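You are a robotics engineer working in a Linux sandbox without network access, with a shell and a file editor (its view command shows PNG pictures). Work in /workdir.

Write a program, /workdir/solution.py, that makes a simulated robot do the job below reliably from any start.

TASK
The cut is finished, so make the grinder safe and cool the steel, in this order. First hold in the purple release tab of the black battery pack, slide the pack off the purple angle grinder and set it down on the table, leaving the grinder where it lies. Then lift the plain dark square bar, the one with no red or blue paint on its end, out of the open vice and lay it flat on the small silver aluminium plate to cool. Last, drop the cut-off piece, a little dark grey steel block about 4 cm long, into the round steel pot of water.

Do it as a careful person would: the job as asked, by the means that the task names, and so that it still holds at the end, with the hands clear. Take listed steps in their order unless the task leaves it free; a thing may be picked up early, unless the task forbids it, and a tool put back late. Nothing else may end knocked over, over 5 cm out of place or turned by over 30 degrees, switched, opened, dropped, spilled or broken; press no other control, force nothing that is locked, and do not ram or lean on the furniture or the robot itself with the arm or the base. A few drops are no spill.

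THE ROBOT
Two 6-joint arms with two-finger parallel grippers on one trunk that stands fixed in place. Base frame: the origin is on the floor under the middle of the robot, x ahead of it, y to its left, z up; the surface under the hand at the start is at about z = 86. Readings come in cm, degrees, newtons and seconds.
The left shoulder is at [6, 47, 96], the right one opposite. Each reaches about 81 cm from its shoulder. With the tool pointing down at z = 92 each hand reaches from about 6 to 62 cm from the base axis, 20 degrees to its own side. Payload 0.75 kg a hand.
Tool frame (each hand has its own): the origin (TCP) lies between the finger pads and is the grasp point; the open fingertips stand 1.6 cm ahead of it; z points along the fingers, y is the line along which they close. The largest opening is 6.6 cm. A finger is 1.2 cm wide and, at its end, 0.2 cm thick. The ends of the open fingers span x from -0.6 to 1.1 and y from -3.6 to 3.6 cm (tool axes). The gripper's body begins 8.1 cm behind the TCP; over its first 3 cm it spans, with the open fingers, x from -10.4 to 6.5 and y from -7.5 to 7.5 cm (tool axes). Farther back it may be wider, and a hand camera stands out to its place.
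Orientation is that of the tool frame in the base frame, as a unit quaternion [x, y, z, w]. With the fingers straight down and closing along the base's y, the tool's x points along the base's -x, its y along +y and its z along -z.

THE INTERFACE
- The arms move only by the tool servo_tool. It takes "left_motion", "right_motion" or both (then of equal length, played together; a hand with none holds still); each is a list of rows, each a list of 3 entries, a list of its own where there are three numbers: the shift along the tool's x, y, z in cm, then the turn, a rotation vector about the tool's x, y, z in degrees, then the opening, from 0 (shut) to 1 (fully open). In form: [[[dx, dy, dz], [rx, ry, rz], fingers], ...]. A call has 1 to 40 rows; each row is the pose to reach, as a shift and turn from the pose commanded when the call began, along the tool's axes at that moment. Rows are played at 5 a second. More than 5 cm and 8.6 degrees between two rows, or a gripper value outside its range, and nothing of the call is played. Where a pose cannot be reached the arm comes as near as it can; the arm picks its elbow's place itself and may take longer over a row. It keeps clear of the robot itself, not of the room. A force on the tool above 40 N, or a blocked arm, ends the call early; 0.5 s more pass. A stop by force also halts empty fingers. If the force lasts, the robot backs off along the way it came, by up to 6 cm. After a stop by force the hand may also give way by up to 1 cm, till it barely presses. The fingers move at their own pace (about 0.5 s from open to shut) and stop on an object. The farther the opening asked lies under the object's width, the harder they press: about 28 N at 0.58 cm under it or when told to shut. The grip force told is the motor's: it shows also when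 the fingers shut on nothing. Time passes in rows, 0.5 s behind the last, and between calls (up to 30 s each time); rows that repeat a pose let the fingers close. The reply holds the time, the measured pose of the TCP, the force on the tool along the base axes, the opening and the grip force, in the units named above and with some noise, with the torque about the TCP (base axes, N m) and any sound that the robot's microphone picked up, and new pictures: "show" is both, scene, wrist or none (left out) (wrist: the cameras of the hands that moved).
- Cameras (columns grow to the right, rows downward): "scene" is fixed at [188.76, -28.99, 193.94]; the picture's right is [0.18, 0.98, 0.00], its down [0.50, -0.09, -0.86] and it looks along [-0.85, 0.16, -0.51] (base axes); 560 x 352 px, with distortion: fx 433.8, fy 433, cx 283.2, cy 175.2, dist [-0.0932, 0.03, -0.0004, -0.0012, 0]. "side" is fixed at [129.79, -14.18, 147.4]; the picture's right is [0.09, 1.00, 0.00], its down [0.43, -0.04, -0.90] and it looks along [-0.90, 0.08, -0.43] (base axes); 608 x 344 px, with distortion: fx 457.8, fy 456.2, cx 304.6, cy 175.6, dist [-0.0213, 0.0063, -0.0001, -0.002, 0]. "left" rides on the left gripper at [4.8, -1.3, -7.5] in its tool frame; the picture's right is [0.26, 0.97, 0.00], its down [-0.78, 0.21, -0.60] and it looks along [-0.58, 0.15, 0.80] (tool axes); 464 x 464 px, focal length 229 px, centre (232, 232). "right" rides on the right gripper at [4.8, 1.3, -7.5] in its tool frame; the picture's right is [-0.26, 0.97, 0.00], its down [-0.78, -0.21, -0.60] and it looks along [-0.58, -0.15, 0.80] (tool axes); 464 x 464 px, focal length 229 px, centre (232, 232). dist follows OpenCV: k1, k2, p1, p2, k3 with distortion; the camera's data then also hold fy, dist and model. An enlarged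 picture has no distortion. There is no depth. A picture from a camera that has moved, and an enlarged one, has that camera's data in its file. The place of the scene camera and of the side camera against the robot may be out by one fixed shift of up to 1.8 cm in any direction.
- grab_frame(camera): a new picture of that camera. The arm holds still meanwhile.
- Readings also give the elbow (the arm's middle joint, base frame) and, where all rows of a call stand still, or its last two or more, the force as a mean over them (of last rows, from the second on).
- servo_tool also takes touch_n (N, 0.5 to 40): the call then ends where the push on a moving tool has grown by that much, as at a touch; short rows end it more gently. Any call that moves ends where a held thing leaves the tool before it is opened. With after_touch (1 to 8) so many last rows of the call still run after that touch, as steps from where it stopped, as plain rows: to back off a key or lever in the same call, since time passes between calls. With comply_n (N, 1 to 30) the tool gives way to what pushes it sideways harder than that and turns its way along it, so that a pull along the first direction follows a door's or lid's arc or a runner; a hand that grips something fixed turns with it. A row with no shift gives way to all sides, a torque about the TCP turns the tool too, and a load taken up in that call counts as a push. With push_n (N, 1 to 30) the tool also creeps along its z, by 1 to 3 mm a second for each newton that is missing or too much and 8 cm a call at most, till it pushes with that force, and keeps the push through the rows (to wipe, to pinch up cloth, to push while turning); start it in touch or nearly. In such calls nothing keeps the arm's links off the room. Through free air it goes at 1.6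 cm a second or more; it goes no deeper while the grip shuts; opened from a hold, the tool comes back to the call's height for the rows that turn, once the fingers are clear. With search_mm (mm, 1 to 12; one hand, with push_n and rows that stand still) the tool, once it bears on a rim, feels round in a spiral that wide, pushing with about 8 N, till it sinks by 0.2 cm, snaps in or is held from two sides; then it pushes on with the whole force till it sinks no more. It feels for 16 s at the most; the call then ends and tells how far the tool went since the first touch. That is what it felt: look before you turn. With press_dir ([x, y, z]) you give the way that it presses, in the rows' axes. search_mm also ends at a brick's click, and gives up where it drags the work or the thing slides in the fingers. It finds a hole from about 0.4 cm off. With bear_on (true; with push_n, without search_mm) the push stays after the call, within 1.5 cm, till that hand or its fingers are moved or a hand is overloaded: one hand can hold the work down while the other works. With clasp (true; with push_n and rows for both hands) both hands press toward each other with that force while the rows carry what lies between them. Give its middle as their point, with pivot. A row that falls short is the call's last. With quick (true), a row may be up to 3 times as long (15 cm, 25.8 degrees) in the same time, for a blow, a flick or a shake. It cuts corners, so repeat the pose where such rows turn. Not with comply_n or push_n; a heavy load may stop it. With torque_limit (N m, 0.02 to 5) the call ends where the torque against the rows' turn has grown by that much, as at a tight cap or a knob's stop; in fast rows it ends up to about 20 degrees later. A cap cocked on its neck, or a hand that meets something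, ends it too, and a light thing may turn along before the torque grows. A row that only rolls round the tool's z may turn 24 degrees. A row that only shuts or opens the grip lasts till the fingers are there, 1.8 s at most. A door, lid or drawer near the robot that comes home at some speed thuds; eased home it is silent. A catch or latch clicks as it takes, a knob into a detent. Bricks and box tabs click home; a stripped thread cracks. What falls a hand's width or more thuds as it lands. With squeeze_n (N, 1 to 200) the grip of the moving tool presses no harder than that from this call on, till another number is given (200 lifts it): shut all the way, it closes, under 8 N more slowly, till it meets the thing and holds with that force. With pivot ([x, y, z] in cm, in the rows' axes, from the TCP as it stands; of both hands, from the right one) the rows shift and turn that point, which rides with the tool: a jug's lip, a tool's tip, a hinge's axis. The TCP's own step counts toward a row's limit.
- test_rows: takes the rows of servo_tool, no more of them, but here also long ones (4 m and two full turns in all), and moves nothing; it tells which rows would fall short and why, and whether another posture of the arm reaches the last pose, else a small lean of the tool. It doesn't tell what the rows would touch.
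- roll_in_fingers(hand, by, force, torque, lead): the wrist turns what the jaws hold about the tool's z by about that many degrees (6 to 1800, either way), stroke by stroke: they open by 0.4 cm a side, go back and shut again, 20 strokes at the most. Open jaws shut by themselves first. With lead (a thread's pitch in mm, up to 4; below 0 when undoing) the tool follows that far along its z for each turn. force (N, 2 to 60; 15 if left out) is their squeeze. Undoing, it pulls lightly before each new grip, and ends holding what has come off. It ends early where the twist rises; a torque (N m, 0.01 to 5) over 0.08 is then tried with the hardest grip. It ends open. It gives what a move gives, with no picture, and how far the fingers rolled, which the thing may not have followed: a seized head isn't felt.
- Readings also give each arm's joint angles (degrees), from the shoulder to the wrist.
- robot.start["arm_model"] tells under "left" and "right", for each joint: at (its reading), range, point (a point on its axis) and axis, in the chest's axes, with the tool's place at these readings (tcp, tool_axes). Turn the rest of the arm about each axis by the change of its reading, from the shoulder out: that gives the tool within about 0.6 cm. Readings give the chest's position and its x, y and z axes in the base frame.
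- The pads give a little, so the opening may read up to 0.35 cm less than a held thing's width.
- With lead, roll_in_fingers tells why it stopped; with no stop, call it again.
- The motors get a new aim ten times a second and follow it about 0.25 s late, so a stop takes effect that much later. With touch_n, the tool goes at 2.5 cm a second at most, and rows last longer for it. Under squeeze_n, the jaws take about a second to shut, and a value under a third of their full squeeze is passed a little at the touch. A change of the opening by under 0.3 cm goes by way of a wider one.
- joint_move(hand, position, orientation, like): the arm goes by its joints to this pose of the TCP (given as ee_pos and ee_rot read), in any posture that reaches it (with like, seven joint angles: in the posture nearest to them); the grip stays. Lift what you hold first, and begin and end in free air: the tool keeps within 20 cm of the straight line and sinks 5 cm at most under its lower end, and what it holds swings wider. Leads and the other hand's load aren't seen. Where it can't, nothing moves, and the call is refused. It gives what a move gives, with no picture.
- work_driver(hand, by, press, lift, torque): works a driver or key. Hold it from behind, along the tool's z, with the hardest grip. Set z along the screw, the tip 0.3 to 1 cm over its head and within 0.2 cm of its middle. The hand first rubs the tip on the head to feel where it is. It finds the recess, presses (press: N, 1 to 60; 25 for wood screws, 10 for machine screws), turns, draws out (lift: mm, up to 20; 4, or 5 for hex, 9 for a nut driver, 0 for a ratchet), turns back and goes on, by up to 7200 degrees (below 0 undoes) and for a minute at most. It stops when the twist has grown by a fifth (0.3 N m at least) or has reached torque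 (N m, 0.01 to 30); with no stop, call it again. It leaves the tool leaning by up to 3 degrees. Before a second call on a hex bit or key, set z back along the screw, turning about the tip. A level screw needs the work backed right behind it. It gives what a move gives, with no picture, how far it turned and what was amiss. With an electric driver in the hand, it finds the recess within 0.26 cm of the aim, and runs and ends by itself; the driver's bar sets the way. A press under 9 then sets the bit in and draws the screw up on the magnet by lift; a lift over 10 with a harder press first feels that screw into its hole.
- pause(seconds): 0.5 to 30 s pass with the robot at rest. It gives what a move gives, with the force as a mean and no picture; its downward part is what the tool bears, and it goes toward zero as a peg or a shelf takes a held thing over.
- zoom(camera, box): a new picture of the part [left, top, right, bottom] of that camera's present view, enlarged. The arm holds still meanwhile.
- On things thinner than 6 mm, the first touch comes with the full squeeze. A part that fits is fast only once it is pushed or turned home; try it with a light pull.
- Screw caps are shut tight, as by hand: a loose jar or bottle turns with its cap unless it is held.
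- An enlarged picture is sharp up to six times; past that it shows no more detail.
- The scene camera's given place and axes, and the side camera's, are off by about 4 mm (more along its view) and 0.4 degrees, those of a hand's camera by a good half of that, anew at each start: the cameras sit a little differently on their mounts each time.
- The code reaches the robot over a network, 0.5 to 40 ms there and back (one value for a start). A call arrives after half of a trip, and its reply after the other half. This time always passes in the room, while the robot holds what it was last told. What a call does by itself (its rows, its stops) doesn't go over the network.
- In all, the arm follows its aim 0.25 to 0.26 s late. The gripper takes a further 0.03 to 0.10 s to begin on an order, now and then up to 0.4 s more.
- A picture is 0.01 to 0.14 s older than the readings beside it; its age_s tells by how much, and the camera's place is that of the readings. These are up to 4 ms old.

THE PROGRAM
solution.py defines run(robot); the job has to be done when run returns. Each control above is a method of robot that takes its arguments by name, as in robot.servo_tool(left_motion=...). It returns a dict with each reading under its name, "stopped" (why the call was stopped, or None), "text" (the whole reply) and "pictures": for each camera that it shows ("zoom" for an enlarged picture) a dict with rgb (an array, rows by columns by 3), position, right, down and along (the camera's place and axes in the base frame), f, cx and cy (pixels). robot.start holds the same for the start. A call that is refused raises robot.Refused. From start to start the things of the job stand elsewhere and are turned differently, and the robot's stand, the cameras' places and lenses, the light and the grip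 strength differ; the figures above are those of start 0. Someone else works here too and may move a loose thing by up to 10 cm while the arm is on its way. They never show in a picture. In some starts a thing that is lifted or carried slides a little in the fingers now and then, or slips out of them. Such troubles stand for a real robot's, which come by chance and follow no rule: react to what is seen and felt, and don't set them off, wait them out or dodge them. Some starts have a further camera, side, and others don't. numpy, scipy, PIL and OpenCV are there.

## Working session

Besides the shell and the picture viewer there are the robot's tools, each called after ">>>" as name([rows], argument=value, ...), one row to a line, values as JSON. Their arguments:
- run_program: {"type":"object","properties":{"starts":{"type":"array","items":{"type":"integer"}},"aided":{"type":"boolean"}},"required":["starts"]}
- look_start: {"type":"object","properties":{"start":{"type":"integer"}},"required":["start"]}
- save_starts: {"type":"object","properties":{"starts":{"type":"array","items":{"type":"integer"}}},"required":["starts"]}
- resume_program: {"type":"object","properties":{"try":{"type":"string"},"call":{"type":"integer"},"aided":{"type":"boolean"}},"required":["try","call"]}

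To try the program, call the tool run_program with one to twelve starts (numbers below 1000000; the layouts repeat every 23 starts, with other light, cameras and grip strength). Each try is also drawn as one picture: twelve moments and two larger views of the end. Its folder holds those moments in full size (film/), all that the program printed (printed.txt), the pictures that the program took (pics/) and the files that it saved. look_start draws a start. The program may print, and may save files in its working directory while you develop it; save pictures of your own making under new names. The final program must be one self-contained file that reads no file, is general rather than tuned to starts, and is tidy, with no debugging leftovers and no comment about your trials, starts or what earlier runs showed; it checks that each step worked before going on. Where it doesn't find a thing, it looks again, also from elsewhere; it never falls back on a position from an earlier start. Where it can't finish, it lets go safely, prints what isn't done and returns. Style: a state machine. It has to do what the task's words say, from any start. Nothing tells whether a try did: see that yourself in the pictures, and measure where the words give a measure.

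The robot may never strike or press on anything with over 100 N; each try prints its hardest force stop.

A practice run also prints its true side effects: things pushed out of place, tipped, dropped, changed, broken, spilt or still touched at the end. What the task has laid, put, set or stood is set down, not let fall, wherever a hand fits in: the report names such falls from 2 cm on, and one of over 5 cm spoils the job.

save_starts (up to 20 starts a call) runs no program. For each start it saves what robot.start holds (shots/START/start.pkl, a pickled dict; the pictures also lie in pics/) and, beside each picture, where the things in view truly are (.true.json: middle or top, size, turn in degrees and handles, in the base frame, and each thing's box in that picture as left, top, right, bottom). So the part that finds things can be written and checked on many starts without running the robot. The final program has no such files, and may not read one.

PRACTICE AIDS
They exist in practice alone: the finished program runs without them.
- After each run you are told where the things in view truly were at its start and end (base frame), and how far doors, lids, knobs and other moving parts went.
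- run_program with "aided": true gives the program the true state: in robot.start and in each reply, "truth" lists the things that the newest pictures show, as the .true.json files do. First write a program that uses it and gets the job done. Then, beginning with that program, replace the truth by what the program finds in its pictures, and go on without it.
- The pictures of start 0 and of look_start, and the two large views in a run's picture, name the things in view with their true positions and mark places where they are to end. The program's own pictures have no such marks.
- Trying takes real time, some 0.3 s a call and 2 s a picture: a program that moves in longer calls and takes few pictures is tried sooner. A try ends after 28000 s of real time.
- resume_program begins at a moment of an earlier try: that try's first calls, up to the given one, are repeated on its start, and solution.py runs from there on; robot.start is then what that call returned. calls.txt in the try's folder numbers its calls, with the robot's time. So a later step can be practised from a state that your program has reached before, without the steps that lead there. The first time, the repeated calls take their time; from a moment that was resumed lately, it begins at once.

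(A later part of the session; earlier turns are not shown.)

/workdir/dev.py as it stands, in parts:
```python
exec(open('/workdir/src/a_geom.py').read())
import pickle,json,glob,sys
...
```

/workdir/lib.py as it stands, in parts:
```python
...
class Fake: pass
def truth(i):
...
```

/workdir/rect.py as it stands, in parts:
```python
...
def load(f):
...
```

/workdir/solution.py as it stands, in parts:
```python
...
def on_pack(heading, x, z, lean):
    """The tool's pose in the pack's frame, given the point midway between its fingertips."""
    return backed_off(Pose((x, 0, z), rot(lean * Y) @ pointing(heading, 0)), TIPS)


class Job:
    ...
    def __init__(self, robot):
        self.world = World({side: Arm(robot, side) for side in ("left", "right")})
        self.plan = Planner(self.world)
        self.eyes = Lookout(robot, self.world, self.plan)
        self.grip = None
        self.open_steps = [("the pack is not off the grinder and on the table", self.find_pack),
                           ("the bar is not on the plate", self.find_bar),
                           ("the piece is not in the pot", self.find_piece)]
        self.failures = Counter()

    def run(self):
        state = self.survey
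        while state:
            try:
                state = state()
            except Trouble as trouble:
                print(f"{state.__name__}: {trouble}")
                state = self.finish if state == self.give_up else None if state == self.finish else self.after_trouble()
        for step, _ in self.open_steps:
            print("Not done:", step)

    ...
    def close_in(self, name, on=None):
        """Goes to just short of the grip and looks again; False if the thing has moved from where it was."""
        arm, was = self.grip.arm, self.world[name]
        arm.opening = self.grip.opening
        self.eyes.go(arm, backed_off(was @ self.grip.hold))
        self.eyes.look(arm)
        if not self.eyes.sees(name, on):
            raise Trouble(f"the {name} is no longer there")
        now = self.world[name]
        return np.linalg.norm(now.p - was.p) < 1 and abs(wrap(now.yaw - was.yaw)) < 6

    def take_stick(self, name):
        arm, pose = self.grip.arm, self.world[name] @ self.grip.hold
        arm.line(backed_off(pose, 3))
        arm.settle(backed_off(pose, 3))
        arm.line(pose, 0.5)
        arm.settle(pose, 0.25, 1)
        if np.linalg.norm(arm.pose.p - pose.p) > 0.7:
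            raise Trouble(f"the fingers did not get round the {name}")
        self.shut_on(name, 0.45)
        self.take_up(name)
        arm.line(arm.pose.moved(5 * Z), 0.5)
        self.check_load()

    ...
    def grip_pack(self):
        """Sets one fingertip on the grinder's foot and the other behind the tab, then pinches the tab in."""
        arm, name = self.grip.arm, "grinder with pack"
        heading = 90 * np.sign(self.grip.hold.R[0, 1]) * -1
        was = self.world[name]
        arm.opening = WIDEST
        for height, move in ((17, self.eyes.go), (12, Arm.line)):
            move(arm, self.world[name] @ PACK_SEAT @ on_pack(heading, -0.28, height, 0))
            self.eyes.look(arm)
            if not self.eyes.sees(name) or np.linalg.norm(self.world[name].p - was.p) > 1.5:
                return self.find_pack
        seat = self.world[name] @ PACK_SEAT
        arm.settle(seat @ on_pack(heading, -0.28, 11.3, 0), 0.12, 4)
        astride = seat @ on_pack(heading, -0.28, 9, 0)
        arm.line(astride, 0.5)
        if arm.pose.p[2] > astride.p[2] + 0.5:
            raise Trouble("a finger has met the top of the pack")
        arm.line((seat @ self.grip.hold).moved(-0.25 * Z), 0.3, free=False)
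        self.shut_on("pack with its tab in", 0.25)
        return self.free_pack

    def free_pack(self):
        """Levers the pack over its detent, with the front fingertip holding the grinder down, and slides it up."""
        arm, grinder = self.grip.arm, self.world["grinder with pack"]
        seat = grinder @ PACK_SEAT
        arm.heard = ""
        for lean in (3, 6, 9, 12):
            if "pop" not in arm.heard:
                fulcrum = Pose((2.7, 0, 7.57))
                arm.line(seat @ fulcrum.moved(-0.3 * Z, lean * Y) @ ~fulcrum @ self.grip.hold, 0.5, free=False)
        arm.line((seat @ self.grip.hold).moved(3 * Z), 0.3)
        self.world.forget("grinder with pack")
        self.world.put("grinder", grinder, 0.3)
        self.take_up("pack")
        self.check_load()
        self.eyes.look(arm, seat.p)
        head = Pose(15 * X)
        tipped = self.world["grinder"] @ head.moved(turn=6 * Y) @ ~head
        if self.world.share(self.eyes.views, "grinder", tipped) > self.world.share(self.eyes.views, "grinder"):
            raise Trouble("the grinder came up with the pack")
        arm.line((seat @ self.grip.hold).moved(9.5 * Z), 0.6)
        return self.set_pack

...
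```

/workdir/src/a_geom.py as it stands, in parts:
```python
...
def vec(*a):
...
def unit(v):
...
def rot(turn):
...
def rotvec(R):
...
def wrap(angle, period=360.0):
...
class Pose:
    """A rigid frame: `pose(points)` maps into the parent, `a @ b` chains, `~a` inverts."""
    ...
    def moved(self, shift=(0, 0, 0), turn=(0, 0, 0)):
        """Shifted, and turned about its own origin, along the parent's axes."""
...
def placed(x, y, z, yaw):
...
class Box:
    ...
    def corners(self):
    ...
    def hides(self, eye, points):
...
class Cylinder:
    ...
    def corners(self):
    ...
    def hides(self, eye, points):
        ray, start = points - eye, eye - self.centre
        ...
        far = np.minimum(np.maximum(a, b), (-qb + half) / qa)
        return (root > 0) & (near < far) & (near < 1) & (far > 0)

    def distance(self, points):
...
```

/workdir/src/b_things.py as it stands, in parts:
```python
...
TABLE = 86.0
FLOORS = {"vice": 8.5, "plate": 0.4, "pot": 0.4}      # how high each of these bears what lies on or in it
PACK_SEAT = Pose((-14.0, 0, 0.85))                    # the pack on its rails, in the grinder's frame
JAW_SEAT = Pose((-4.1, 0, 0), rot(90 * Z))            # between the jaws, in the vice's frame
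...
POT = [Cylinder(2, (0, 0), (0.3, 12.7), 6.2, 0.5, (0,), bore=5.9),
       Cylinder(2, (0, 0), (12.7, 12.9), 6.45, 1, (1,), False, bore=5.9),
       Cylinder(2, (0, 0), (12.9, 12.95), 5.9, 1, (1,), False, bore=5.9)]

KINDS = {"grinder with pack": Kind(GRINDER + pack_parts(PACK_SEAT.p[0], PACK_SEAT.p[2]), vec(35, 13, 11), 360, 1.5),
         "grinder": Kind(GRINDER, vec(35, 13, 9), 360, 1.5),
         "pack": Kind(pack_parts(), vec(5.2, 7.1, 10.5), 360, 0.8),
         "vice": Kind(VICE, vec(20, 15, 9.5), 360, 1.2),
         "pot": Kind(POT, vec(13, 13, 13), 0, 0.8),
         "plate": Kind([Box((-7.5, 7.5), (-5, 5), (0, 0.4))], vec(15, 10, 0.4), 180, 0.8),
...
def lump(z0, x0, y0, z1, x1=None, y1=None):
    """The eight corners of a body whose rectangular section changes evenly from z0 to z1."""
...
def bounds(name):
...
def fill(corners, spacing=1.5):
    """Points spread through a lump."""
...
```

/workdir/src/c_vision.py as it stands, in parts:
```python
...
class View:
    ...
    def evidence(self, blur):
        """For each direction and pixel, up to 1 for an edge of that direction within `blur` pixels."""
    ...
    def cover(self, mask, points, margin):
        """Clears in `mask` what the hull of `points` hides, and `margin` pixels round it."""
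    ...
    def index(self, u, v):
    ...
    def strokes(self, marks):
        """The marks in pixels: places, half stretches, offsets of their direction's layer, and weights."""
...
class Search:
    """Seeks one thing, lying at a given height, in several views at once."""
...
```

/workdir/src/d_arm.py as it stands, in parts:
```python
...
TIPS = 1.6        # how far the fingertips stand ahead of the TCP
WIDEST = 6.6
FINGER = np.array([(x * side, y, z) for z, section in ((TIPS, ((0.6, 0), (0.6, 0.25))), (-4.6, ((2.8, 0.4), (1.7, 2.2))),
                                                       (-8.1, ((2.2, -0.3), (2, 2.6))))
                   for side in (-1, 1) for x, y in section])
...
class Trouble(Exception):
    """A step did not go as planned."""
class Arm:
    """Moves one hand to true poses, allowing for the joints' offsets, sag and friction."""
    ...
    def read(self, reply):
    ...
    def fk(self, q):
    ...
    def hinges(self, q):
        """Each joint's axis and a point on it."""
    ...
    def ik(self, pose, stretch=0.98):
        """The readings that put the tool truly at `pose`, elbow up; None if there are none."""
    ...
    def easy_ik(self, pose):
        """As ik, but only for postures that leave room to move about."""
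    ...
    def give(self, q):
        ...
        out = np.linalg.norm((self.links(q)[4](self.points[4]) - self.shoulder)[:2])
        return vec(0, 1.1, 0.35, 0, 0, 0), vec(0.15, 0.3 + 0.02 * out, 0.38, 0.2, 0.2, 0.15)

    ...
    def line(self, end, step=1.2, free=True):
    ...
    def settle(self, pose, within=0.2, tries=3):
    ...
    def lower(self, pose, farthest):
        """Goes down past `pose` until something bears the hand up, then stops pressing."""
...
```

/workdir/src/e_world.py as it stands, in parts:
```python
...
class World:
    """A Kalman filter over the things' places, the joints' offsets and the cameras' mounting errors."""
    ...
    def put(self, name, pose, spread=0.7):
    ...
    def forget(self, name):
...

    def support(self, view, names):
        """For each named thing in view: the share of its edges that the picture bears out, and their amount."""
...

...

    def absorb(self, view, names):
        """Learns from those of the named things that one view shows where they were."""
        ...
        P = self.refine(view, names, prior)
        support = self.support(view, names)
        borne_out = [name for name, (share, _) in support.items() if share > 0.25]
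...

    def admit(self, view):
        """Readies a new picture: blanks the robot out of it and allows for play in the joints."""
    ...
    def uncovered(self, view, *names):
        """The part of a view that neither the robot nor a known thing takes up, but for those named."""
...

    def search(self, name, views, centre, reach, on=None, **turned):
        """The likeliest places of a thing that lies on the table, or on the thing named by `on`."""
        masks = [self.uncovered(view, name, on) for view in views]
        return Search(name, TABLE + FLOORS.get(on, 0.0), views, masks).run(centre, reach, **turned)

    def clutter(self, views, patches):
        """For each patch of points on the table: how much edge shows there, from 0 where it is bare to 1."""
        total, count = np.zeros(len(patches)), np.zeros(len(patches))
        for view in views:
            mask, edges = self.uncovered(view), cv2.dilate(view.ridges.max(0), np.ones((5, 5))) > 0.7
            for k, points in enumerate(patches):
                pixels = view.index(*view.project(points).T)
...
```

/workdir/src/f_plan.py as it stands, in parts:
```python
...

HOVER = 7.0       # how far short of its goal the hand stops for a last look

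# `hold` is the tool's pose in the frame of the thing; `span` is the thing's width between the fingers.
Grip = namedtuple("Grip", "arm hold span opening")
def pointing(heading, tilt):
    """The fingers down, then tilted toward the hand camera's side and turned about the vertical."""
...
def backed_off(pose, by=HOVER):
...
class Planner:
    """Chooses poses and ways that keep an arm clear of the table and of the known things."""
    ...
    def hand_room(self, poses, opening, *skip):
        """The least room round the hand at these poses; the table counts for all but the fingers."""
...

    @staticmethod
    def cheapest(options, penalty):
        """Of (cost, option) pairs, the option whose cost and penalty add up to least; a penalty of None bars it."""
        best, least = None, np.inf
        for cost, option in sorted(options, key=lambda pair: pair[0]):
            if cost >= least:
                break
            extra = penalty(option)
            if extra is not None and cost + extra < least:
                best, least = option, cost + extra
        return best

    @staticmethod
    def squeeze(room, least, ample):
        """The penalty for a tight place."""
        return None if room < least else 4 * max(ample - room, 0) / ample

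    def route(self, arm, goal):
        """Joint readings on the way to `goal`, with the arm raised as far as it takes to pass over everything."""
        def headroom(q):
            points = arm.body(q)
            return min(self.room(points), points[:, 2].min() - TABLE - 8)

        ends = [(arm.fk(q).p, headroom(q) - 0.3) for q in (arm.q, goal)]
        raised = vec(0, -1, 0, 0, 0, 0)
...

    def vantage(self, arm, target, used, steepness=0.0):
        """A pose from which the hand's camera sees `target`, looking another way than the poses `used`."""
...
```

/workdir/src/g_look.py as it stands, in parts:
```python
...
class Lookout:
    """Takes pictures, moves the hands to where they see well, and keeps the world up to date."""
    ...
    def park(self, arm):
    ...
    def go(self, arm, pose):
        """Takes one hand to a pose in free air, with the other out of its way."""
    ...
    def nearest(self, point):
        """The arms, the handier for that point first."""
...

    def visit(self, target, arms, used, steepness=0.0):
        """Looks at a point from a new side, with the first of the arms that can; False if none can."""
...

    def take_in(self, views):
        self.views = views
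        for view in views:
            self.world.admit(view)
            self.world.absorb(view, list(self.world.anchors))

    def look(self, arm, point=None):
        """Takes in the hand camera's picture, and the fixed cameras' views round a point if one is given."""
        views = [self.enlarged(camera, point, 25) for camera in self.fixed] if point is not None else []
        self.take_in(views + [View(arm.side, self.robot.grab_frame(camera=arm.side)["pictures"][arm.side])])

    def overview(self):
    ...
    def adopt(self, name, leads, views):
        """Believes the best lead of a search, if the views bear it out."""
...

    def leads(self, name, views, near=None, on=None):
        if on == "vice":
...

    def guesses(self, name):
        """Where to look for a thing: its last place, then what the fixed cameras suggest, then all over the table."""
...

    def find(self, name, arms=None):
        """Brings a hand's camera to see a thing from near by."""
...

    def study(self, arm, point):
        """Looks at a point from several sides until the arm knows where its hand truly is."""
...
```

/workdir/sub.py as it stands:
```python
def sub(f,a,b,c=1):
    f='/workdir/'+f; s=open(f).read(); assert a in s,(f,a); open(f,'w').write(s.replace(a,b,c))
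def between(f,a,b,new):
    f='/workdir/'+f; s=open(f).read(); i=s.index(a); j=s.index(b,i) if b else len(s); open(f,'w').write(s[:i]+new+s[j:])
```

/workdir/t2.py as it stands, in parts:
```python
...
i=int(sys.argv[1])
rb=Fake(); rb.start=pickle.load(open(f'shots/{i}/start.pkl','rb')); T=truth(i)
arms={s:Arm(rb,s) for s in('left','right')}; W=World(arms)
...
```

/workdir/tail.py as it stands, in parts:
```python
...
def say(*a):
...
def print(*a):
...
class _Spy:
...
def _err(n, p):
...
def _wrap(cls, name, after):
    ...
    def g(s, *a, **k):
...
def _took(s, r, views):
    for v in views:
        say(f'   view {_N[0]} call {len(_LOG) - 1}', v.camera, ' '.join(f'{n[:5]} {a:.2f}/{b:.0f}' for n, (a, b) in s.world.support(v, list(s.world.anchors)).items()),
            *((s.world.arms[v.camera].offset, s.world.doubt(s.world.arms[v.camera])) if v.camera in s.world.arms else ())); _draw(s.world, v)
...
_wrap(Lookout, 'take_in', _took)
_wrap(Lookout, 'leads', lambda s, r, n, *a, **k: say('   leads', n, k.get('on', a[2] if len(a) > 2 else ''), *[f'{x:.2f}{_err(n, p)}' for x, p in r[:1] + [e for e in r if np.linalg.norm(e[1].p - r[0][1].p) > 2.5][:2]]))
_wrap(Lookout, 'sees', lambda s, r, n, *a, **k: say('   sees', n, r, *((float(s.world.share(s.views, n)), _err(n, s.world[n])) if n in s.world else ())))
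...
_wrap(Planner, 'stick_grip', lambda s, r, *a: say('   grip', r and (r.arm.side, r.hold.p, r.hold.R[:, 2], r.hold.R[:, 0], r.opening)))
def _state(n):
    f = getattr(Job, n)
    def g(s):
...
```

```bash
cd /workdir && python - <<'E'
from sub import *
sub('src/d_arm.py','return vec(0, 1.1, 0.35, 0, 0, 0), vec(0.15, 0.3 + 0.02 * out, 0.38, 0.2, 0.2, 0.15)','return vec(0, 0.6 + 0.024 * out, 0.45, 0, 0, 0), vec(0.15, 0.05 + 0.023 * out, 0.48, 0.25, 0.25, 0.2)')
sub('src/a_geom.py','''        return (root > 0) & (near < far) & (near < 1) & (far > 0)
''','''        through = [np.linalg.norm(start + t[:, None] * ray, axis=1) < self.bore for t in (near, np.minimum(far, 1))]
        return (root > 0) & (near < far) & (near < 1) & (far > 0) & ~(through[0] & through[1])
''')
sub('src/b_things.py','''PACK_SEAT =''','''BEDS = {"bar": ("vice", "plate", None), "piece": (None, "pot", "plate")}    # where these may lie; None is the table
PACK_SEAT =''')
between('src/e_world.py','    def search(self, name','    def clutter(','''    def search(self, name, views, centre, reach, on=None, **turned):
        """The likeliest places of a thing that lies on the table, or on the thing named by `on`."""
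        masks = [self.uncovered(view, name, on) for view in views]
        if on == "pot":
            for view, mask in zip(views, masks):
                walls = np.ones_like(mask)
                view.cover(walls, self["pot"](POT[-1].corners()), 0)
                mask[walls > 0] = 0
        return Search(name, TABLE + FLOORS.get(on, 0.0), views, masks).run(centre, reach, **turned)

''')
between('src/f_plan.py','    @staticmethod\n    def cheapest','    def route(','''    @staticmethod
    def cheapest(options, penalty):
        """Of (cost, option) pairs, the least sum of cost and penalty, and its option; None if all are barred."""
        least, best = BARRED, None
        for cost, option in sorted(options, key=lambda pair: pair[0]):
            if cost < least:
                cost += penalty(option)
            if cost < least:
                least, best = cost, option
        return least, best

    @staticmethod
    def tightness(room, least, ample):
        return BARRED if room < least else 4 * max(ample - room, 0) / ample

    @staticmethod
    def strain(arm, poses):
        """The penalty for poses that stretch the arm; BARRED if one is beyond its easy reach."""
        postures = [arm.easy_ik(pose) for pose in poses]
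        if any(q is None for q in postures):
            return BARRED
        return max(65 - postures[0][2], 0) / 15 + np.abs(postures[0] - arm.q).max() / 300

''')
sub('src/f_plan.py','''HOVER = 7.0       # how far short of its goal the hand stops for a last look
''','''HOVER = 7.0       # how far short of its goal the hand stops for a last look
BARRED = np.inf
''')
between('src/f_plan.py','    def vantage(',None,'''    def vantage(self, arm, target, used, steepness):
        """A pose from which the hand's camera sees `target`, looking another way than from the poses `used`."""
        options = []
        for heading, tilt, distance in product(range(0, 360, 30), (-40, -20, 0, 20, 40), (29, 34)):
            R = pointing(heading, tilt)
            sight = R @ unit(vec(-0.3, 0, 1))
            likeness = sum(max(1 - np.linalg.norm(rotvec(R @ other.R.T)) / 70, 0) for other in used)
            pose = Pose(target - distance * sight - R @ EYE, R)
            if -sight[2] > steepness:
                options.append((distance / 20 + abs(tilt) / 60 + 3 * likeness + self.strain(arm, [pose]), pose))

        def penalty(pose):
            points = target + vec(*product((-3, 3), (-3, 3), (0.5,)))
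            hidden = np.zeros(len(points), bool)
            for name in self.world.anchors:
                at = self.world[name]
                for part in KINDS[name].parts if np.linalg.norm((at.p - target)[:2]) > 6 else ():
                    hidden |= part.hides((~at)(pose(EYE)), (~at)(points))
            return 3 * hidden.mean() + self.tightness(self.hand_room([pose], WIDEST), 6, 6)

        return self.cheapest(options, penalty)[1]

    def stick_grip(self, name, arms, slant, delivery):
        """The best way to take the bar or the piece, counting in what its `delivery` then costs."""
        length, width, _ = KINDS[name].size
        at, options = self.world[name], []
        offsets = np.arange(-7, 7.1, 0.5) if length > WIDEST else [0.0]
        spans = [(0, width), (180, width)] + ([(90, length), (270, length)] if length < WIDEST else [])
        for arm, offset, (turn, span), tilt in product(arms, offsets, spans, (0, 12, 24, 35, 42, -12, -24, -35, -42, -50)):
            lowest = TIPS * np.cos(np.radians(tilt)) + 0.6 * abs(np.sin(np.radians(tilt)))
            hold = Pose((offset, 0, lowest + (0.25 if at.p[2] < TABLE + 1 else -0.3)), pointing(turn, tilt))
            cost = 0.6 * abs(offset) + abs(abs(tilt) - slant) / 20 + (span > width) + 0.5 * arms.index(arm)
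            cost += self.strain(arm, [at @ hold, backed_off(at @ hold)])
            options += [(cost + 0.7 * tight, Grip(arm, hold, span, span + 2.2 - tight)) for tight in (0, 1)]
        skip = [name] + ["plate"] * int(at.p[2] > TABLE + 0.2)

        def penalty(grip):
            poses = [backed_off(at @ grip.hold, by) for by in (0, 2, 4.5, HOVER)]
            tightness = self.tightness(self.hand_room(poses, grip.opening, *skip), 0.3, 1.3)
            return tightness if tightness == BARRED else tightness + delivery(grip)[0]

        return self.cheapest(options, penalty)[1]

    def laying(self, grip, views=()):
        """The cost and the tool's pose of laying the bar over the middle of the plate, lengthwise if it can be."""
        plate, turns = self.world["plate"], np.arange(0, 360, 15)
        bars = [plate @ placed(0, 0, FLOORS["plate"], turn) for turn in turns]
        costs = np.abs(wrap(turns, 180)) / 60
        if views:
            patch = fill(lump(0, (-12, 12), (-1.5, 1.5), 0), 1)
            beyond = [bar(patch)[KINDS["plate"].parts[0].distance((~plate @ bar)(patch)) > 1] for bar in bars]
            costs = costs + 6 * self.world.clutter(views, beyond)

        def penalty(bar):
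            poses = [(bar @ grip.hold).moved(up * Z) for up in (0, HOVER)]
            strain = self.strain(grip.arm, poses)
            if strain == BARRED:
                return strain
            return (strain + self.tightness(self.room(bar(fill(bounds("bar"))), "bar", "plate"), 1, 3.5)
                    + self.tightness(self.hand_room(poses[:1], grip.opening, "bar", "plate"), 0.3, 1.5))

        cost, bar = self.cheapest(zip(costs, bars), penalty)
        return cost, bar and bar @ grip.hold

    def dropping(self, arm, opening):
        """The cost and the tool's pose of holding the piece just inside the mouth of the pot."""
        mouth = self.world["pot"](vec(0, 0, KINDS["pot"].size[2] - 1.5))
        options = [(abs(tilt) / 50, Pose(mouth, pointing(heading, tilt)))
                   for heading, tilt in product(range(0, 360, 30), (-35, -25, -12, 0, 12, 25, 35))]
        options = [(cost + self.strain(arm, [pose, pose.moved(5 * Z)]), pose) for cost, pose in options]
        return self.cheapest(options, lambda pose: self.tightness(self.hand_room([pose], opening, "piece"), 1, 2))

    def pack_spot(self, grip, seat, views):
        """The tool's pose that stands the pack on a bare part of the table, beside its seat on the grinder."""
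        ground = placed(*seat.p[:2], TABLE, seat.yaw)
        spots = [ground @ Pose((x, side * y, 0)) for x in (-2, 1, 4) for y in (11.5, 13.5, 15.5) for side in (-1, 1)]
        patch = fill(lump(0, (-5, 5), (-6, 6), 0), 0.7)
        costs = 15 * self.world.clutter(views, [spot(patch) for spot in spots])
        costs += [np.linalg.norm(spot.p - ground.p) / 10 for spot in spots]

        def penalty(spot):
            poses = [(spot @ grip.hold).moved(up * Z) for up in (0, 10)]
            room = min(self.room(spot(fill(bounds("pack")))), self.hand_room(poses, WIDEST))
            return self.strain(grip.arm, poses) + self.tightness(room, 1.5, 3.5)

        spot = self.cheapest(zip(costs, spots), penalty)[1]
        return spot and spot @ grip.hold


''')
sub('src/d_arm.py','WIDEST = 6.6\n',"WIDEST = 6.6\nEYE = vec(4.8, 0, -7.5)\n")

sub('src/g_look.py','def visit(self, target, arms, used, steepness=0.0):','def visit(self, target, arms, used, steepness=0.6):')
between('src/g_look.py','    def take_in(','    def look(','''    def take_in(self, views):
        """Learns from new views, and seeks again any thing that they plainly show to be gone from its place."""
        world, self.views = self.world, views
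        for view in views:
            world.admit(view)
            world.absorb(view, list(world.anchors))
        for name, (share, amount) in world.support(views, list(world.anchors)).items():
            if share < 0.25 and amount > 4 * KINDS[name].size[0]:
                self.sees(name)

''')
between('src/g_look.py','    def leads(','    def guesses(','''    def leads(self, name, views, near=None):
        """Likely places of a thing, near a point or anywhere, as (rate, pose), best first."""
        world, found = self.world, []
        for bed in BEDS.get(name, (None,)):
            if bed is None:
                found += world.search(name, views, *((self.middle, vec(26, 54)) if near is None else (near, self.STRAY)))
            elif bed in world and (near is None or np.linalg.norm((world[bed].p - near)[:2]) < self.STRAY + 5):
                seat = world[bed] @ JAW_SEAT
                found += (world.search(name, views, seat.p, 5, bed, yaw=seat.yaw, swing=4) if bed == "vice" else
                          world.search(name, views, world[bed].p, KINDS[bed].size[0] / 2 - 1, bed))
            if any(rate > self.FIRM + 0.1 for rate, _ in found):
                break
        return sorted(found, key=lambda lead: -lead[0])

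    def firm(self, name):
        return name in self.world and self.world.share(self.views, name) > self.FIRM

    def sees(self, name, near=None):
        """Whether the latest views show a thing where it was, or else near there."""
        near = self.world[name].p if near is None else near
        return self.firm(name) or self.adopt(name, self.leads(name, self.views, near), self.views)

    def survey(self, large, small):
        """Places the things from the fixed cameras; the large ones in one camera, which brings the other into line."""
        self.overview()
        first = [view for view in self.views if view.camera == self.fixed[0]]
        for name in large:
            self.adopt(name, self.leads(name, first), first)
        for view in self.views[len(first):]:
            self.world.absorb(view, list(self.world.anchors))
        for name in large + small:
            if name not in self.world:
                self.adopt(name, self.leads(name, self.views), self.views)
        self.views = []

''')
between('src/g_look.py','    def find(','    def study(','''    def find(self, name):
        """Looks from one place after another until a thing is plainly seen."""
        used = []
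        if self.firm(name):
            return
        for guess in self.guesses(name):
            if self.visit(guess, self.nearest(guess), used) and self.sees(name, guess):
                return
        raise Trouble(f"the {name} is nowhere to be seen")

''')
between('src/e_world.py','    def support(','    def absorb(','''    def support(self, views, names):
        """For each named thing in view: the share of its edges that the pictures bear out, and their amount."""
        amounts, sums = np.zeros((2, len(self.anchors)))
        for view in views:
            marks = self.marks(view, names, 8)
            places, _, layers, weights = view.strokes(marks)
            found = view.evidence(1.8).take(layers + view.index(*places.T))
            np.add.at(amounts, marks.owner, weights)
            np.add.at(sums, marks.owner, weights * found)
        return {name: (total / amount, amount) for name, total, amount in zip(self.anchors, sums, amounts) if amount > 1}

    def share(self, views, name, change=Pose()):
        """How well the views bear a thing out where it is thought to be, or after a `change` in its own frame."""
        anchor = self.anchors[name]
        self.anchors[name] = anchor @ change
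        share, amount = self.support(views, [name]).get(name, (0, 0))
        self.anchors[name] = anchor
        return share * min(amount / (2 * KINDS[name].size[0]), 1)

''')
sub('src/e_world.py','support = self.support(view, names)','support = self.support([view], names)')
E
cat > src/h_job.py <<'E'
# ---------------------------------------------------------------- the job

def on_pack(heading, x, z, lean):
    """The tool's pose in the pack's frame, given the point midway between its fingertips."""
    return backed_off(Pose((x, 0, z), rot(lean * Y) @ pointing(heading, 0)), TIPS)


def about(point, shift, turn):
    """A turn about a point, and a shift."""
    return Pose(point).moved(shift, turn) @ ~Pose(point)


class Job:
    """A state machine: each state is a method that does its part, checks it and gives the next state."""

    ATTEMPTS = 6

    def __init__(self, robot):
        self.robot = robot
        self.world = World({side: Arm(robot, side) for side in ("left", "right")})
        self.plan = Planner(self.world)
        self.eyes = Lookout(robot, self.world, self.plan)
        self.steps = [("the pack is not off the grinder and set down on the table", self.find_pack),
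                      ("the bar is not laid on the plate", self.find_bar),
                      ("the piece is not in the pot", self.find_piece)]
        self.grip = None          # the grip in use
        self.refuge = None        # the tool's pose at which its load can safely be left
        self.resume = None        # the state that goes on with that load

    def run(self):
        state, entered = self.survey, Counter()
        while state:
            entered[len(self.steps), state] += 1
            if entered[len(self.steps), state] > self.ATTEMPTS:
                state = {self.give_up: self.finish, self.finish: None}.get(state, self.give_up)
                continue
            try:
                state = state()
            except (Trouble, self.robot.Refused) as trouble:
                print(f"{state.__name__}: {trouble}")
                state = state if state in (self.survey, self.give_up, self.finish) else self.recover
        for step, _ in self.steps:
            print("Not done:", step)

    def next_step(self):
        del self.steps[0]
        return self.steps[0][1] if self.steps else self.finish

    def survey(self):
        self.eyes.survey(["grinder with pack", "vice", "pot"], ["bar", "plate", "piece"])
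        return self.find_pack

    # ---- taking hold and letting go

    def stays(self, name, was, within):
        """After a look: whether a thing is still where the hand is heading."""
        if not self.eyes.sees(name):
            raise Trouble(f"the {name} is no longer there")
        now = self.world[name]
        return np.linalg.norm(now.p - was.p) < within and abs(wrap(now.yaw - was.yaw, KINDS[name].period or 1)) < 6

    def shut_on(self, name, slack):
        arm = self.grip.arm
        arm.grip(0)
        if abs(arm.width - self.grip.span) > slack:
            raise Trouble(f"the fingers shut to {arm.width:.1f} cm, which is no proper grip on the {name}")
        arm.load, self.refuge = (name, ~self.grip.hold), arm.pose
        self.world.forget(name)

    def holding(self):
        return bool(self.grip and self.grip.arm.load) and self.grip.arm.width > self.grip.span - 0.7

    def check_load(self):
        if not self.holding():
            raise Trouble("the load has left the fingers")

    def let_go(self, floor=0.0):
        """Opens the fingers, notes where their load is to be looked for, and draws the hand up."""
        arm = self.grip.arm
        if arm.load:
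            pose = arm.pose @ arm.load[1]
            self.world.put(arm.load[0], placed(*pose.p[:2], TABLE + floor, pose.yaw))
        arm.grip(self.grip.opening)
        arm.load, self.resume, self.eyes.views = None, None, []
        if arm.pose.p[2] < TABLE + 16:
            arm.line(arm.pose.moved(5 * Z), 0.8)

    def set_down(self, pose, floor=0.0):
        self.grip.arm.line(pose.moved(3 * Z))
        self.check_load()
        self.grip.arm.lower(pose, 2)
        self.let_go(floor)

    def take_stick(self, name, slant, delivery, then):
        """Grips the bar or the piece after a last look from close by; False if that look finds it moved."""
        was = self.world[name]
        grip = self.plan.stick_grip(name, self.eyes.nearest(was.p), slant, delivery)
        if not grip:
            raise Trouble(f"there is no way to grip the {name}")
        self.grip, arm = grip, grip.arm
        self.eyes.study(arm, was.p)
        arm.opening = grip.opening
        self.eyes.go(arm, backed_off(was @ grip.hold))
        self.eyes.look(arm)
        if not self.stays(name, was, 1.0):
            return False
        now = self.world[name]
        pose = placed(*now.p, was.yaw + wrap(now.yaw - was.yaw, 180)) @ grip.hold
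        arm.settle(backed_off(pose, 3))
        arm.line(pose, 0.5)
        arm.settle(pose, 0.25, 1)
        if np.linalg.norm(arm.pose.p - pose.p) > 0.7:
            raise Trouble(f"the fingers did not get round the {name}")
        self.shut_on(name, 0.45)
        self.resume = then
        arm.line(arm.pose.moved(4 * Z), 0.5)
        self.check_load()
        return True

    def carry_over(self, name, planned, height):
        """Brings the load over the plate or the pot; gives the pose to go down to, or None if that has moved."""
        self.eyes.find(name)
        was, (_, pose) = self.world[name], planned()
        if not pose:
            raise Trouble(f"there is no way to bring the load to the {name}")
        self.eyes.go(self.grip.arm, pose.moved(height * Z))
        self.eyes.look(self.grip.arm, was.p)
        return pose.moved(self.world[name].p - was.p) if self.stays(name, was, 1.5) else None

    # ---- the pack

    def find_pack(self):
        self.eyes.find("grinder with pack")
        seat = self.world["grinder with pack"] @ PACK_SEAT
        for arm, heading in product(self.eyes.nearest(seat.p), (90, -90)):
            grip = Grip(arm, on_pack(heading, -0.2, 8.15, 12), 5.53, WIDEST)
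            if self.plan.strain(arm, [(seat @ grip.hold).moved(up * Z) for up in (0, 10)]) < BARRED:
                self.eyes.study(arm, seat.p)
                self.grip, self.heading, self.spot = grip, heading, self.plan.pack_spot(grip, seat, self.eyes.views)
                if self.spot:
                    return self.grip_pack
        raise Trouble("there is no way to take the pack off and set it down")

    def grip_pack(self):
        """Sets one fingertip on the grinder's foot and the other behind the tab, then pinches the tab in."""
        arm, name = self.grip.arm, "grinder with pack"
        was = self.world[name]
        arm.opening = WIDEST
        for height, move in ((17, self.eyes.go), (12, Arm.line)):
            move(arm, self.world[name] @ PACK_SEAT @ on_pack(self.heading, -0.28, height, 0))
            self.eyes.look(arm)
            if not self.stays(name, was, 1.5):
                return self.find_pack
        seat = self.world[name] @ PACK_SEAT
        arm.settle(seat @ on_pack(self.heading, -0.28, 11.3, 0), 0.12, 4)
        astride = seat @ on_pack(self.heading, -0.28, 9, 0)
        arm.line(astride, 0.5)
        if arm.pose.p[2] > astride.p[2] + 0.5:
            raise Trouble("a finger has met the top of the pack")
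        arm.line((seat @ self.grip.hold).moved(-0.25 * Z), 0.3, free=False)
        self.shut_on("pack", 0.25)
        self.world.put("grinder", self.world[name], 0.3)
        self.world.forget(name)
        return self.free_pack

    def free_pack(self):
        """Levers the pack over its detent, with the front fingertip holding the grinder down, and slides it up."""
        arm, seat = self.grip.arm, self.world["grinder"] @ PACK_SEAT
        arm.heard = ""
        for lean in (3, 6, 9, 12):
            if "pop" not in arm.heard:
                arm.line(seat @ about((2.7, 0, 7.57), -0.3 * Z, lean * Y) @ self.grip.hold, 0.5, free=False)
        arm.line((seat @ self.grip.hold).moved(3.5 * Z), 0.3)
        self.check_load()
        self.eyes.look(arm, seat.p)
        tipped = max(self.world.share(self.eyes.views, "grinder", about(15 * X, 0, tilt * Y)) for tilt in (4, 5, 6))
        if tipped > self.world.share(self.eyes.views, "grinder"):
            raise Trouble("the grinder came up with the pack")
        arm.line((seat @ self.grip.hold).moved(9.5 * Z), 0.6)
        self.refuge, self.resume = self.spot, self.set_pack
        return self.set_pack

    def set_pack(self):
        arm = self.grip.arm
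        arm.line(Pose((*self.spot.p[:2], arm.pose.p[2]), self.spot.R))
        self.set_down(self.spot)
        return self.check_pack

    def check_pack(self):
        self.eyes.find("pack")
        self.eyes.find("grinder")
        return self.next_step()

    # ---- the bar

    def find_bar(self):
        self.eyes.find("plate")
        self.eyes.find("bar")
        return self.grip_bar

    def grip_bar(self):
        return self.lay_bar if self.take_stick("bar", 35, self.plan.laying, self.lay_bar) else self.grip_bar

    def lay_bar(self):
        pose = self.carry_over("plate", lambda: self.plan.laying(self.grip, self.eyes.views), HOVER)
        if not pose:
            return self.lay_bar
        self.set_down(pose, FLOORS["plate"])
        return self.check_bar

    def check_bar(self):
        self.eyes.find("bar")
        self.eyes.find("plate")
        off = (~self.world["plate"])(self.world["bar"].p)
        if np.any(np.abs(off[:2]) > KINDS["plate"].size[:2] / 4):
            raise Trouble("the bar does not lie over the middle of the plate")
        return self.next_step()

    # ---- the piece

    def piece_in_pot(self):
        return np.linalg.norm(self.world["piece"].p - self.world["pot"].p) < KINDS["pot"].size[0] / 2

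    def find_piece(self):
        self.eyes.find("piece")
        return self.next_step() if self.piece_in_pot() else self.grip_piece

    def grip_piece(self):
        dropping = lru_cache(self.plan.dropping)
        taken = self.take_stick("piece", 0, lambda grip: dropping(grip.arm, grip.opening), self.drop_piece)
        return self.drop_piece if taken else self.grip_piece

    def drop_piece(self):
        pose = self.carry_over("pot", lambda: self.plan.dropping(self.grip.arm, self.grip.opening), 5)
        if not pose:
            return self.drop_piece
        self.grip.arm.line(pose)
        self.check_load()
        self.let_go(FLOORS["pot"])
        return self.check_piece

    def check_piece(self):
        pot = self.world["pot"].p
        self.eyes.visit(pot, self.eyes.nearest(pot), [], 0.93)
        return self.next_step() if self.eyes.sees("piece") and self.piece_in_pot() else self.find_piece

    # ---- when things go wrong, and the end

    def leave_load(self):
        """Sets down whatever the hand still holds, and frees the hand."""
        arm = self.grip.arm
        if self.holding():
            if np.linalg.norm((arm.pose.p - self.refuge.p)[:2]) > 2:
                self.eyes.go(arm, self.refuge.moved(HOVER * Z))
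            arm.lower(self.refuge, 2)
        self.let_go()

    def recover(self):
        """Goes on with a load that is still held; otherwise takes the step up again from its beginning."""
        self.eyes.views = []
        if self.holding() and self.resume:
            return self.resume
        if self.grip:
            self.leave_load()
        return self.steps[0][1]

    def give_up(self):
        if self.grip:
            self.leave_load()
        return self.finish

    def finish(self):
        for arm in self.eyes.arms:
            self.eyes.park(arm)


def run(robot):
    Job(robot).run()
E
sed -i 's/s.world.support(v, /s.world.support([v], /' tail.py
python - <<'E'
import sys; sys.path.insert(0,'/workdir')
from sub import *
sub('tail.py',"k.get('on', a[2] if len(a) > 2 else ''), ","")
sub('tail.py',"def _state(n):","""_wrap(Lookout, 'firm', lambda s, r, n: n in s.world and s.views and say('   firm', n, r, float(s.world.share(s.views, n)), _err(n, s.world[n])))
_wrap(Job, 'let_go', lambda s, r, *a: say('   let go'))
_wrap(Job, 'check_load', lambda s, r: say('   held', [(n[:8], _T[n]['centre'], _T[n]['tilt']) for n in ('battery pack', 'square steel bar', 'steel sample') if n in _T and s.grip.arm.load[0] in n.replace('sample', 'piece')]))
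def _state(n):""")
E
cat > t4.py <<'E'
from lib import *
for i in map(int,sys.argv[1:]):
    rb=Fake(); rb.start=pickle.load(open(f'shots/{i}/start.pkl','rb')); T=truth(i)
    arms={s:Arm(rb,s) for s in('left','right')}; W=World(arms); P=Planner(W); L,R=arms['left'],arms['right']
    for n,p in T.items(): W.put(n,p)
    t0=time.time(); g=P.stick_grip('bar',[L,R],35,P.laying); o=f'{i:2d} {time.time()-t0:.0f}s '
    tl=lambda h:-np.degrees(np.arcsin(h.R[2,0]))*-1
    if g:
        c,p=P.laying(g); q=g.arm.ik(W['bar']@g.hold)
        o+=f"bar {g.arm.side[0]} off {g.hold.p[0]} tilt {tl(g.hold):.0f} op {g.opening:.1f} el {q[2]:.0f} lay c {c:.1f} dev {wrap((p@~g.hold).yaw-W['plate'].yaw,180):.0f} q {g.arm.ik(p).round()}"
        W.put('bar',p@~g.hold)
    t0=time.time(); d=lru_cache(P.dropping); g=P.stick_grip('piece',[L,R],0,lambda g:d(g.arm,g.opening)); o+=f' | {time.time()-t0:.0f}s {W["piece"].p[:2]} '
    if g:
        c,p=d(g.arm,g.opening); o+=f"{g.arm.side[0]} tilt {tl(g.hold):.0f} op {g.opening:.1f} el {g.arm.ik(W['piece']@g.hold)[2]:.0f} room {P.hand_room([W['piece']@g.hold],g.opening,'piece'):.1f} drop c {c:.1f} tilt {tl(p):.0f} el {g.arm.ik(p)[2]:.0f}"
    print(o,flush=True)
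E
(python t4.py $(seq 0 11) > /tmp/a.txt &  python t4.py $(seq 12 22) > /tmp/b.txt; wait); cat /tmp/a.txt /tmp/b.txt
```

```text
 0 9s bar l off 5.5 tilt 35 op 3.4 el 43 lay c 0.2 dev 0 q [14. 32. 87. 29. 83. 48.] | 1s [34.1  8. ] l tilt 0 op 2.4 el 82 room 4.1 drop c 3.1 tilt -35 el 62
 1 9s bar l off 5.5 tilt -35 op 3.4 el 43 lay c 0.3 dev 0 q [  8.  16. 113.  47.  34. -81.] | 1s [30.8 10. ] l tilt 0 op 2.4 el 92 room 4.4 drop c 3.1 tilt -35 el 62
 2 6s bar l off 5.5 tilt 35 op 3.4 el 60 lay c 0.3 dev 0 q [  6.   5. 129.  53.  39.  79.] | 0s [39.  14.8] l tilt 0 op 3.4 el 88 room 3.2 drop c 1.2 tilt -25 el 66
 3 5s bar l off 5.5 tilt 35 op 3.4 el 71 lay c 0.3 dev 0 q [ 24.  45.  63.  10. 106.  16.] | 0s [38.4 10.5] l tilt -24 op 3.4 el 103 room 1.3 drop c 0.5 tilt -12 el 64
 4 5s bar l off 5.5 tilt 35 op 3.4 el 71 lay c 0.3 dev 0 q [ -5.  13. 118.  44.  56.  65.] | 0s [35.  15.3] l tilt -12 op 3.4 el 107 room 2.1 drop c 0.5 tilt -12 el 64
 5 6s bar l off 5.5 tilt 35 op 3.4 el 71 lay c 0.4 dev 0 q [  8.  -1. 138.  57.  29.  87.] | 1s [30.9 12.7] l tilt -24 op 3.4 el 116 room 2.3 drop c 0.5 tilt -12 el 64
 6 6s bar l off 5.5 tilt -35 op 3.4 el 71 lay c 0.3 dev 0 q [ 21.  12. 120.  47.  25. -73.] | 0s [36.9 11.1] l tilt -24 op 3.4 el 105 room 1.5 drop c 0.5 tilt -12 el 64
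 7 6s bar l off 5.5 tilt 35 op 3.4 el 71 lay c 0.2 dev 0 q [22. 39. 74. 19. 97. 32.] | 0s [38.  10.1] l tilt -24 op 3.4 el 89 room 1.5 drop c 0.5 tilt -12 el 64
 8 5s bar l off 5.5 tilt 35 op 3.4 el 71 lay c 0.2 dev 0 q [ 28.  41.  70.  -7. 103. -12.] | 0s [38.2 12.7] l tilt 12 op 3.4 el 88 room 2.6 drop c 0.5 tilt -12 el 64
 9 6s bar l off 5.5 tilt 35 op 3.4 el 71 lay c 0.2 dev 0 q [ 40.  28.  93. -28.  82. -45.] | 0s [29.8 12.6] l tilt 12 op 3.4 el 110 room 1.5 drop c 0.5 tilt -12 el 64
10 9s bar l off 5.5 tilt -35 op 3.4 el 42 lay c 0.4 dev 0 q [ 48.  40.  72. -36.  77. 109.] | 1s [33.5 15. ] r tilt -42 op 3.4 el 61 room 1.4 drop c 0.1 tilt 0 el 78
11 5s bar l off 5.5 tilt 35 op 3.4 el 71 lay c 0.2 dev 0 q [-1. 30. 90. 39. 65. 72.] | 1s [43.9  9.5] l tilt 0 op 2.4 el 62 room 0.3 drop c 0.5 tilt -12 el 64
12 5s bar l off 5.5 tilt -35 op 3.4 el 37 lay c 0.3 dev 0 q [  5.  29.  92.  42.  50. -88.] | 1s [34.9  5.7] l tilt -24 op 5.2 el 98 room 1.5 drop c 3.1 tilt -25 el 55
13 6s bar l off 5.5 tilt -35 op 3.4 el 71 lay c 0.4 dev 0 q [ 32.  45.  61. -35.  82. 107.] | 1s [36.   9.5] l tilt 35 op 5.2 el 99 room 1.7 drop c 1.3 tilt -12 el 64
14 8s bar l off 5.5 tilt -35 op 3.4 el 71 lay c 0.8 dev 30 q [ 45.  15. 114. -46.  29.  74.] | 1s [30.   9.9] l tilt 35 op 3.4 el 106 room 1.7 drop c 0.5 tilt -12 el 64
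15 6s bar l off 5.5 tilt -35 op 3.4 el 71 lay c 0.3 dev 0 q [ 27.  24.  99. -33.  28.  52.] | 0s [43.8 17.7] l tilt 0 op 3.4 el 82 room 4.7 drop c 0.5 tilt -12 el 64
16 5s bar l off 5.5 tilt 35 op 3.4 el 80 lay c 0.2 dev 0 q [-9. 26. 98. 34. 74. 54.] | 0s [29.2 22.2] l tilt 0 op 3.4 el 118 room 4.7 drop c 0.2 tilt 0 el 64
17 9s bar l off 5.5 tilt -35 op 3.4 el 42 lay c 0.3 dev 0 q [ 48.   7. 128. -53.  36.  96.] | 1s [35.3 11.2] l tilt 0 op 2.4 el 87 room 5.0 drop c 3.1 tilt -35 el 62
18 9s bar l off 5.5 tilt -35 op 3.4 el 43 lay c 0.3 dev 0 q [ 42.  14. 116. -49.  39.  92.] | 1s [34.  12.5] l tilt 0 op 2.4 el 92 room 7.5 drop c 3.1 tilt -35 el 62
19 5s bar l off 5.5 tilt -35 op 3.4 el 37 lay c 0.3 dev 0 q [ 33.  26.  96. -31.  29.  50.] | 1s [49.1  9.5] l tilt -12 op 5.2 el 64 room 4.2 drop c 3.1 tilt -25 el 55
20 5s bar l off 5.5 tilt 35 op 3.4 el 80 lay c 0.3 dev 0 q [  5.   2. 135.  56.  31.  86.] | 1s [35.4 15.7] l tilt 35 op 3.4 el 124 room 1.7 drop c 0.2 tilt 0 el 64
21 8s bar l off 5.5 tilt -35 op 3.4 el 42 lay c 0.3 dev 0 q [ 31.  18. 110. -37.  24.  56.] | 2s [33.  0.] r tilt -42 op 3.4 el 67 room 0.5 drop c 0.1 tilt 0 el 78
22 5s bar l off 5.5 tilt 35 op 3.4 el 71 lay c 0.2 dev 0 q [ 1. 30. 90. 41. 49. 95.] | 0s [32.6 18.2] l tilt 0 op 3.4 el 106 room 3.9 drop c 0.5 tilt -12 el 64
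```

```bash
cd /workdir && grep -E "^(line|swing)" runs/015_start0/out.txt | head -12 | cut -c1-130; cat > tau.py <<'E'
from lib import *
for run in sys.argv[1:]:
    L=pickle.load(open(run+'/log.pkl','rb')); rb=Fake(); rb.start=L[0][2]
    for side in('left','right'):
        a=Arm(rb,side)
        for n,(name,k,r) in enumerate(L):
            if name!='servo_tool' or side+'_motion' not in k: continue
            a.read(r); F=vec(*r[side+'_contact_force']); T=vec(*r[side+'_wrist_torque']); p=a.fk(a.q).p
            tau=vec(*[ax@(np.cross((p-pt)/100,F)+T) for ax,pt in a.hinges(a.q)])
            if np.linalg.norm(F)>20: print(side[0],n,a.q.round(),'|F| %.0f'%np.linalg.norm(F),tau)
E
python tau.py runs/017_start0
```

```text
swing left [ 45.  12. 110.] err [ 0.19  0.04 -0.64] [0.51 0.9  0.08] F [-16.2, 11.1, -8.1] w 3.99 0.0 None []
line left [47.6   0.21 99.53] err [ 0.16  0.   -0.89] [0.45 0.81 0.01] F [-21.6, 16.8, -4.9] w 3.99 0.1 None []
line left [47.6   0.21 99.53] err [ 0.09 -0.2  -1.37] [ 0.48  0.27 -0.1 ] F [25.8, -18.3, 4.7] w 3.99 0.1 None []
line left [47.6   0.21 99.53] err [-0.07 -0.04 -0.3 ] [ 0.23  0.37 -0.14] F [-3.1, 1.0, -8.5] w 3.99 0.1 None []
line left [47.6   0.21 99.53] err [ 0.11  0.09 -0.13] [0.1  0.21 0.06] F [12.7, -10.9, -1.5] w 3.99 0.1 None []
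line left [47.6 -3.  95.7] err [-0.12 -0.02  0.63] [-0.38 -0.42 -0.1 ] F [-21.9, 20.6, -3.8] w 3.99 0.1 None []
line left [47.6 -3.  95.7] err [ 0.06 -0.12  0.06] [-0.1  -0.15  0.2 ] F [-20.6, 16.9, -3.7] w 3.99 0.0 None []
line left [47.9 -2.5 98.2] err [ 0.22  0.06 -0.83] [0.71 0.06 0.23] F [-4.1, 3.3, -9.9] w 1.19 28.4 None []
line left [ 47.6   7.  102.7] err [ 0.05  0.04 -0.1 ] [ 0.09 -0.   -0.22] F [22.5, -15.3, 0.8] w 1.19 27.6 None []
swing left [42.84 27.13 97.6 ] err [ 0.16 -0.02  0.28] [-0.42 -0.53  0.04] F [20.8, -5.4, -3.4] w 1.19 27.4 None []
line left [42.84 27.13 91.6 ] err [-0.03  0.09  0.4 ] [-0.41 -0.62 -0.43] F [4.6, -1.0, 3.0] w 1.19 27.3 None []
line left [42.84 27.13 88.6 ] err [-0.05 -0.09 -0.13] [-0.13  0.13 -0.1 ] F [2.8, 0.8, 2.6] w 1.19 27.6 None []
l 49 [35. 29. 62. 28. 73. 87.] |F| 23 [ 1.59  1.91  6.1  -0.84  4.9  -0.06]
l 50 [ 36.  37.  54.  38.  67. 125.] |F| 26 [ 2.52  2.    6.16 -0.95  5.51 -0.12]
l 52 [ 38.  42.  52.  38.  64. 127.] |F| 27 [ 2.69  1.88  6.09 -0.6   5.62  0.03]
l 54 [ 37.  40.  52.  38.  64. 126.] |F| 22 [-2.13  0.96 -3.1   0.18 -3.49  0.02]
l 56 [ 39.  45.  49.  38.  63. 127.] |F| 28 [ 2.39  1.57  5.75 -0.67  5.55 -0.05]
l 58 [ 39.  45.  49.  37.  63. 127.] |F| 33 [-3.57  0.63 -5.15  0.33 -5.69  0.07]
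l 59 [ 39.  46.  39.  35.  71. 133.] |F| 36 [ 3.5   4.97  8.   -0.75  6.79  0.05]
l 75 [ 37.  10.  76.   5.  95. 105.] |F| 21 [ 0.09  2.09  5.87 -0.13  3.04 -0.04]
l 79 [ 57.  26.  52.   4. 102.  95.] |F| 29 [ 0.38  2.82  6.8  -0.08  4.74  0.02]
r 23 [ 23.  11.  94.   7.  88. -65.] |F| 21 [ 0.89 -3.03  3.21 -0.7   2.06  0.1 ]
r 35 [  8.  -0. 111.   4.  81. -80.] |F| 22 [ 0.09 -5.84 -6.62  0.06 -0.14  0.03]
r 36 [  8.  -0. 111.   4.  81. -80.] |F| 27 [-0.13 -7.34 -8.18  0.05 -0.24  0.03]
r 86 [ 73.  26.  59. -12.  81.  46.] |F| 23 [-1.34  3.22  6.99  0.27  5.09 -0.  ]
r 92 [65. 44. 54. -8. 65. 30.] |F| 26 [-0.3   2.83  7.07  0.15  5.58 -0.03]
r 93 [65. 43. 55. -8. 64. 30.] |F| 31 [ 0.99 -1.72 -7.02  0.02 -5.46 -0.01]
r 95 [65. 46. 54. -8. 62. 31.] |F| 25 [-0.6   1.65  6.15  0.12  5.18  0.03]
```

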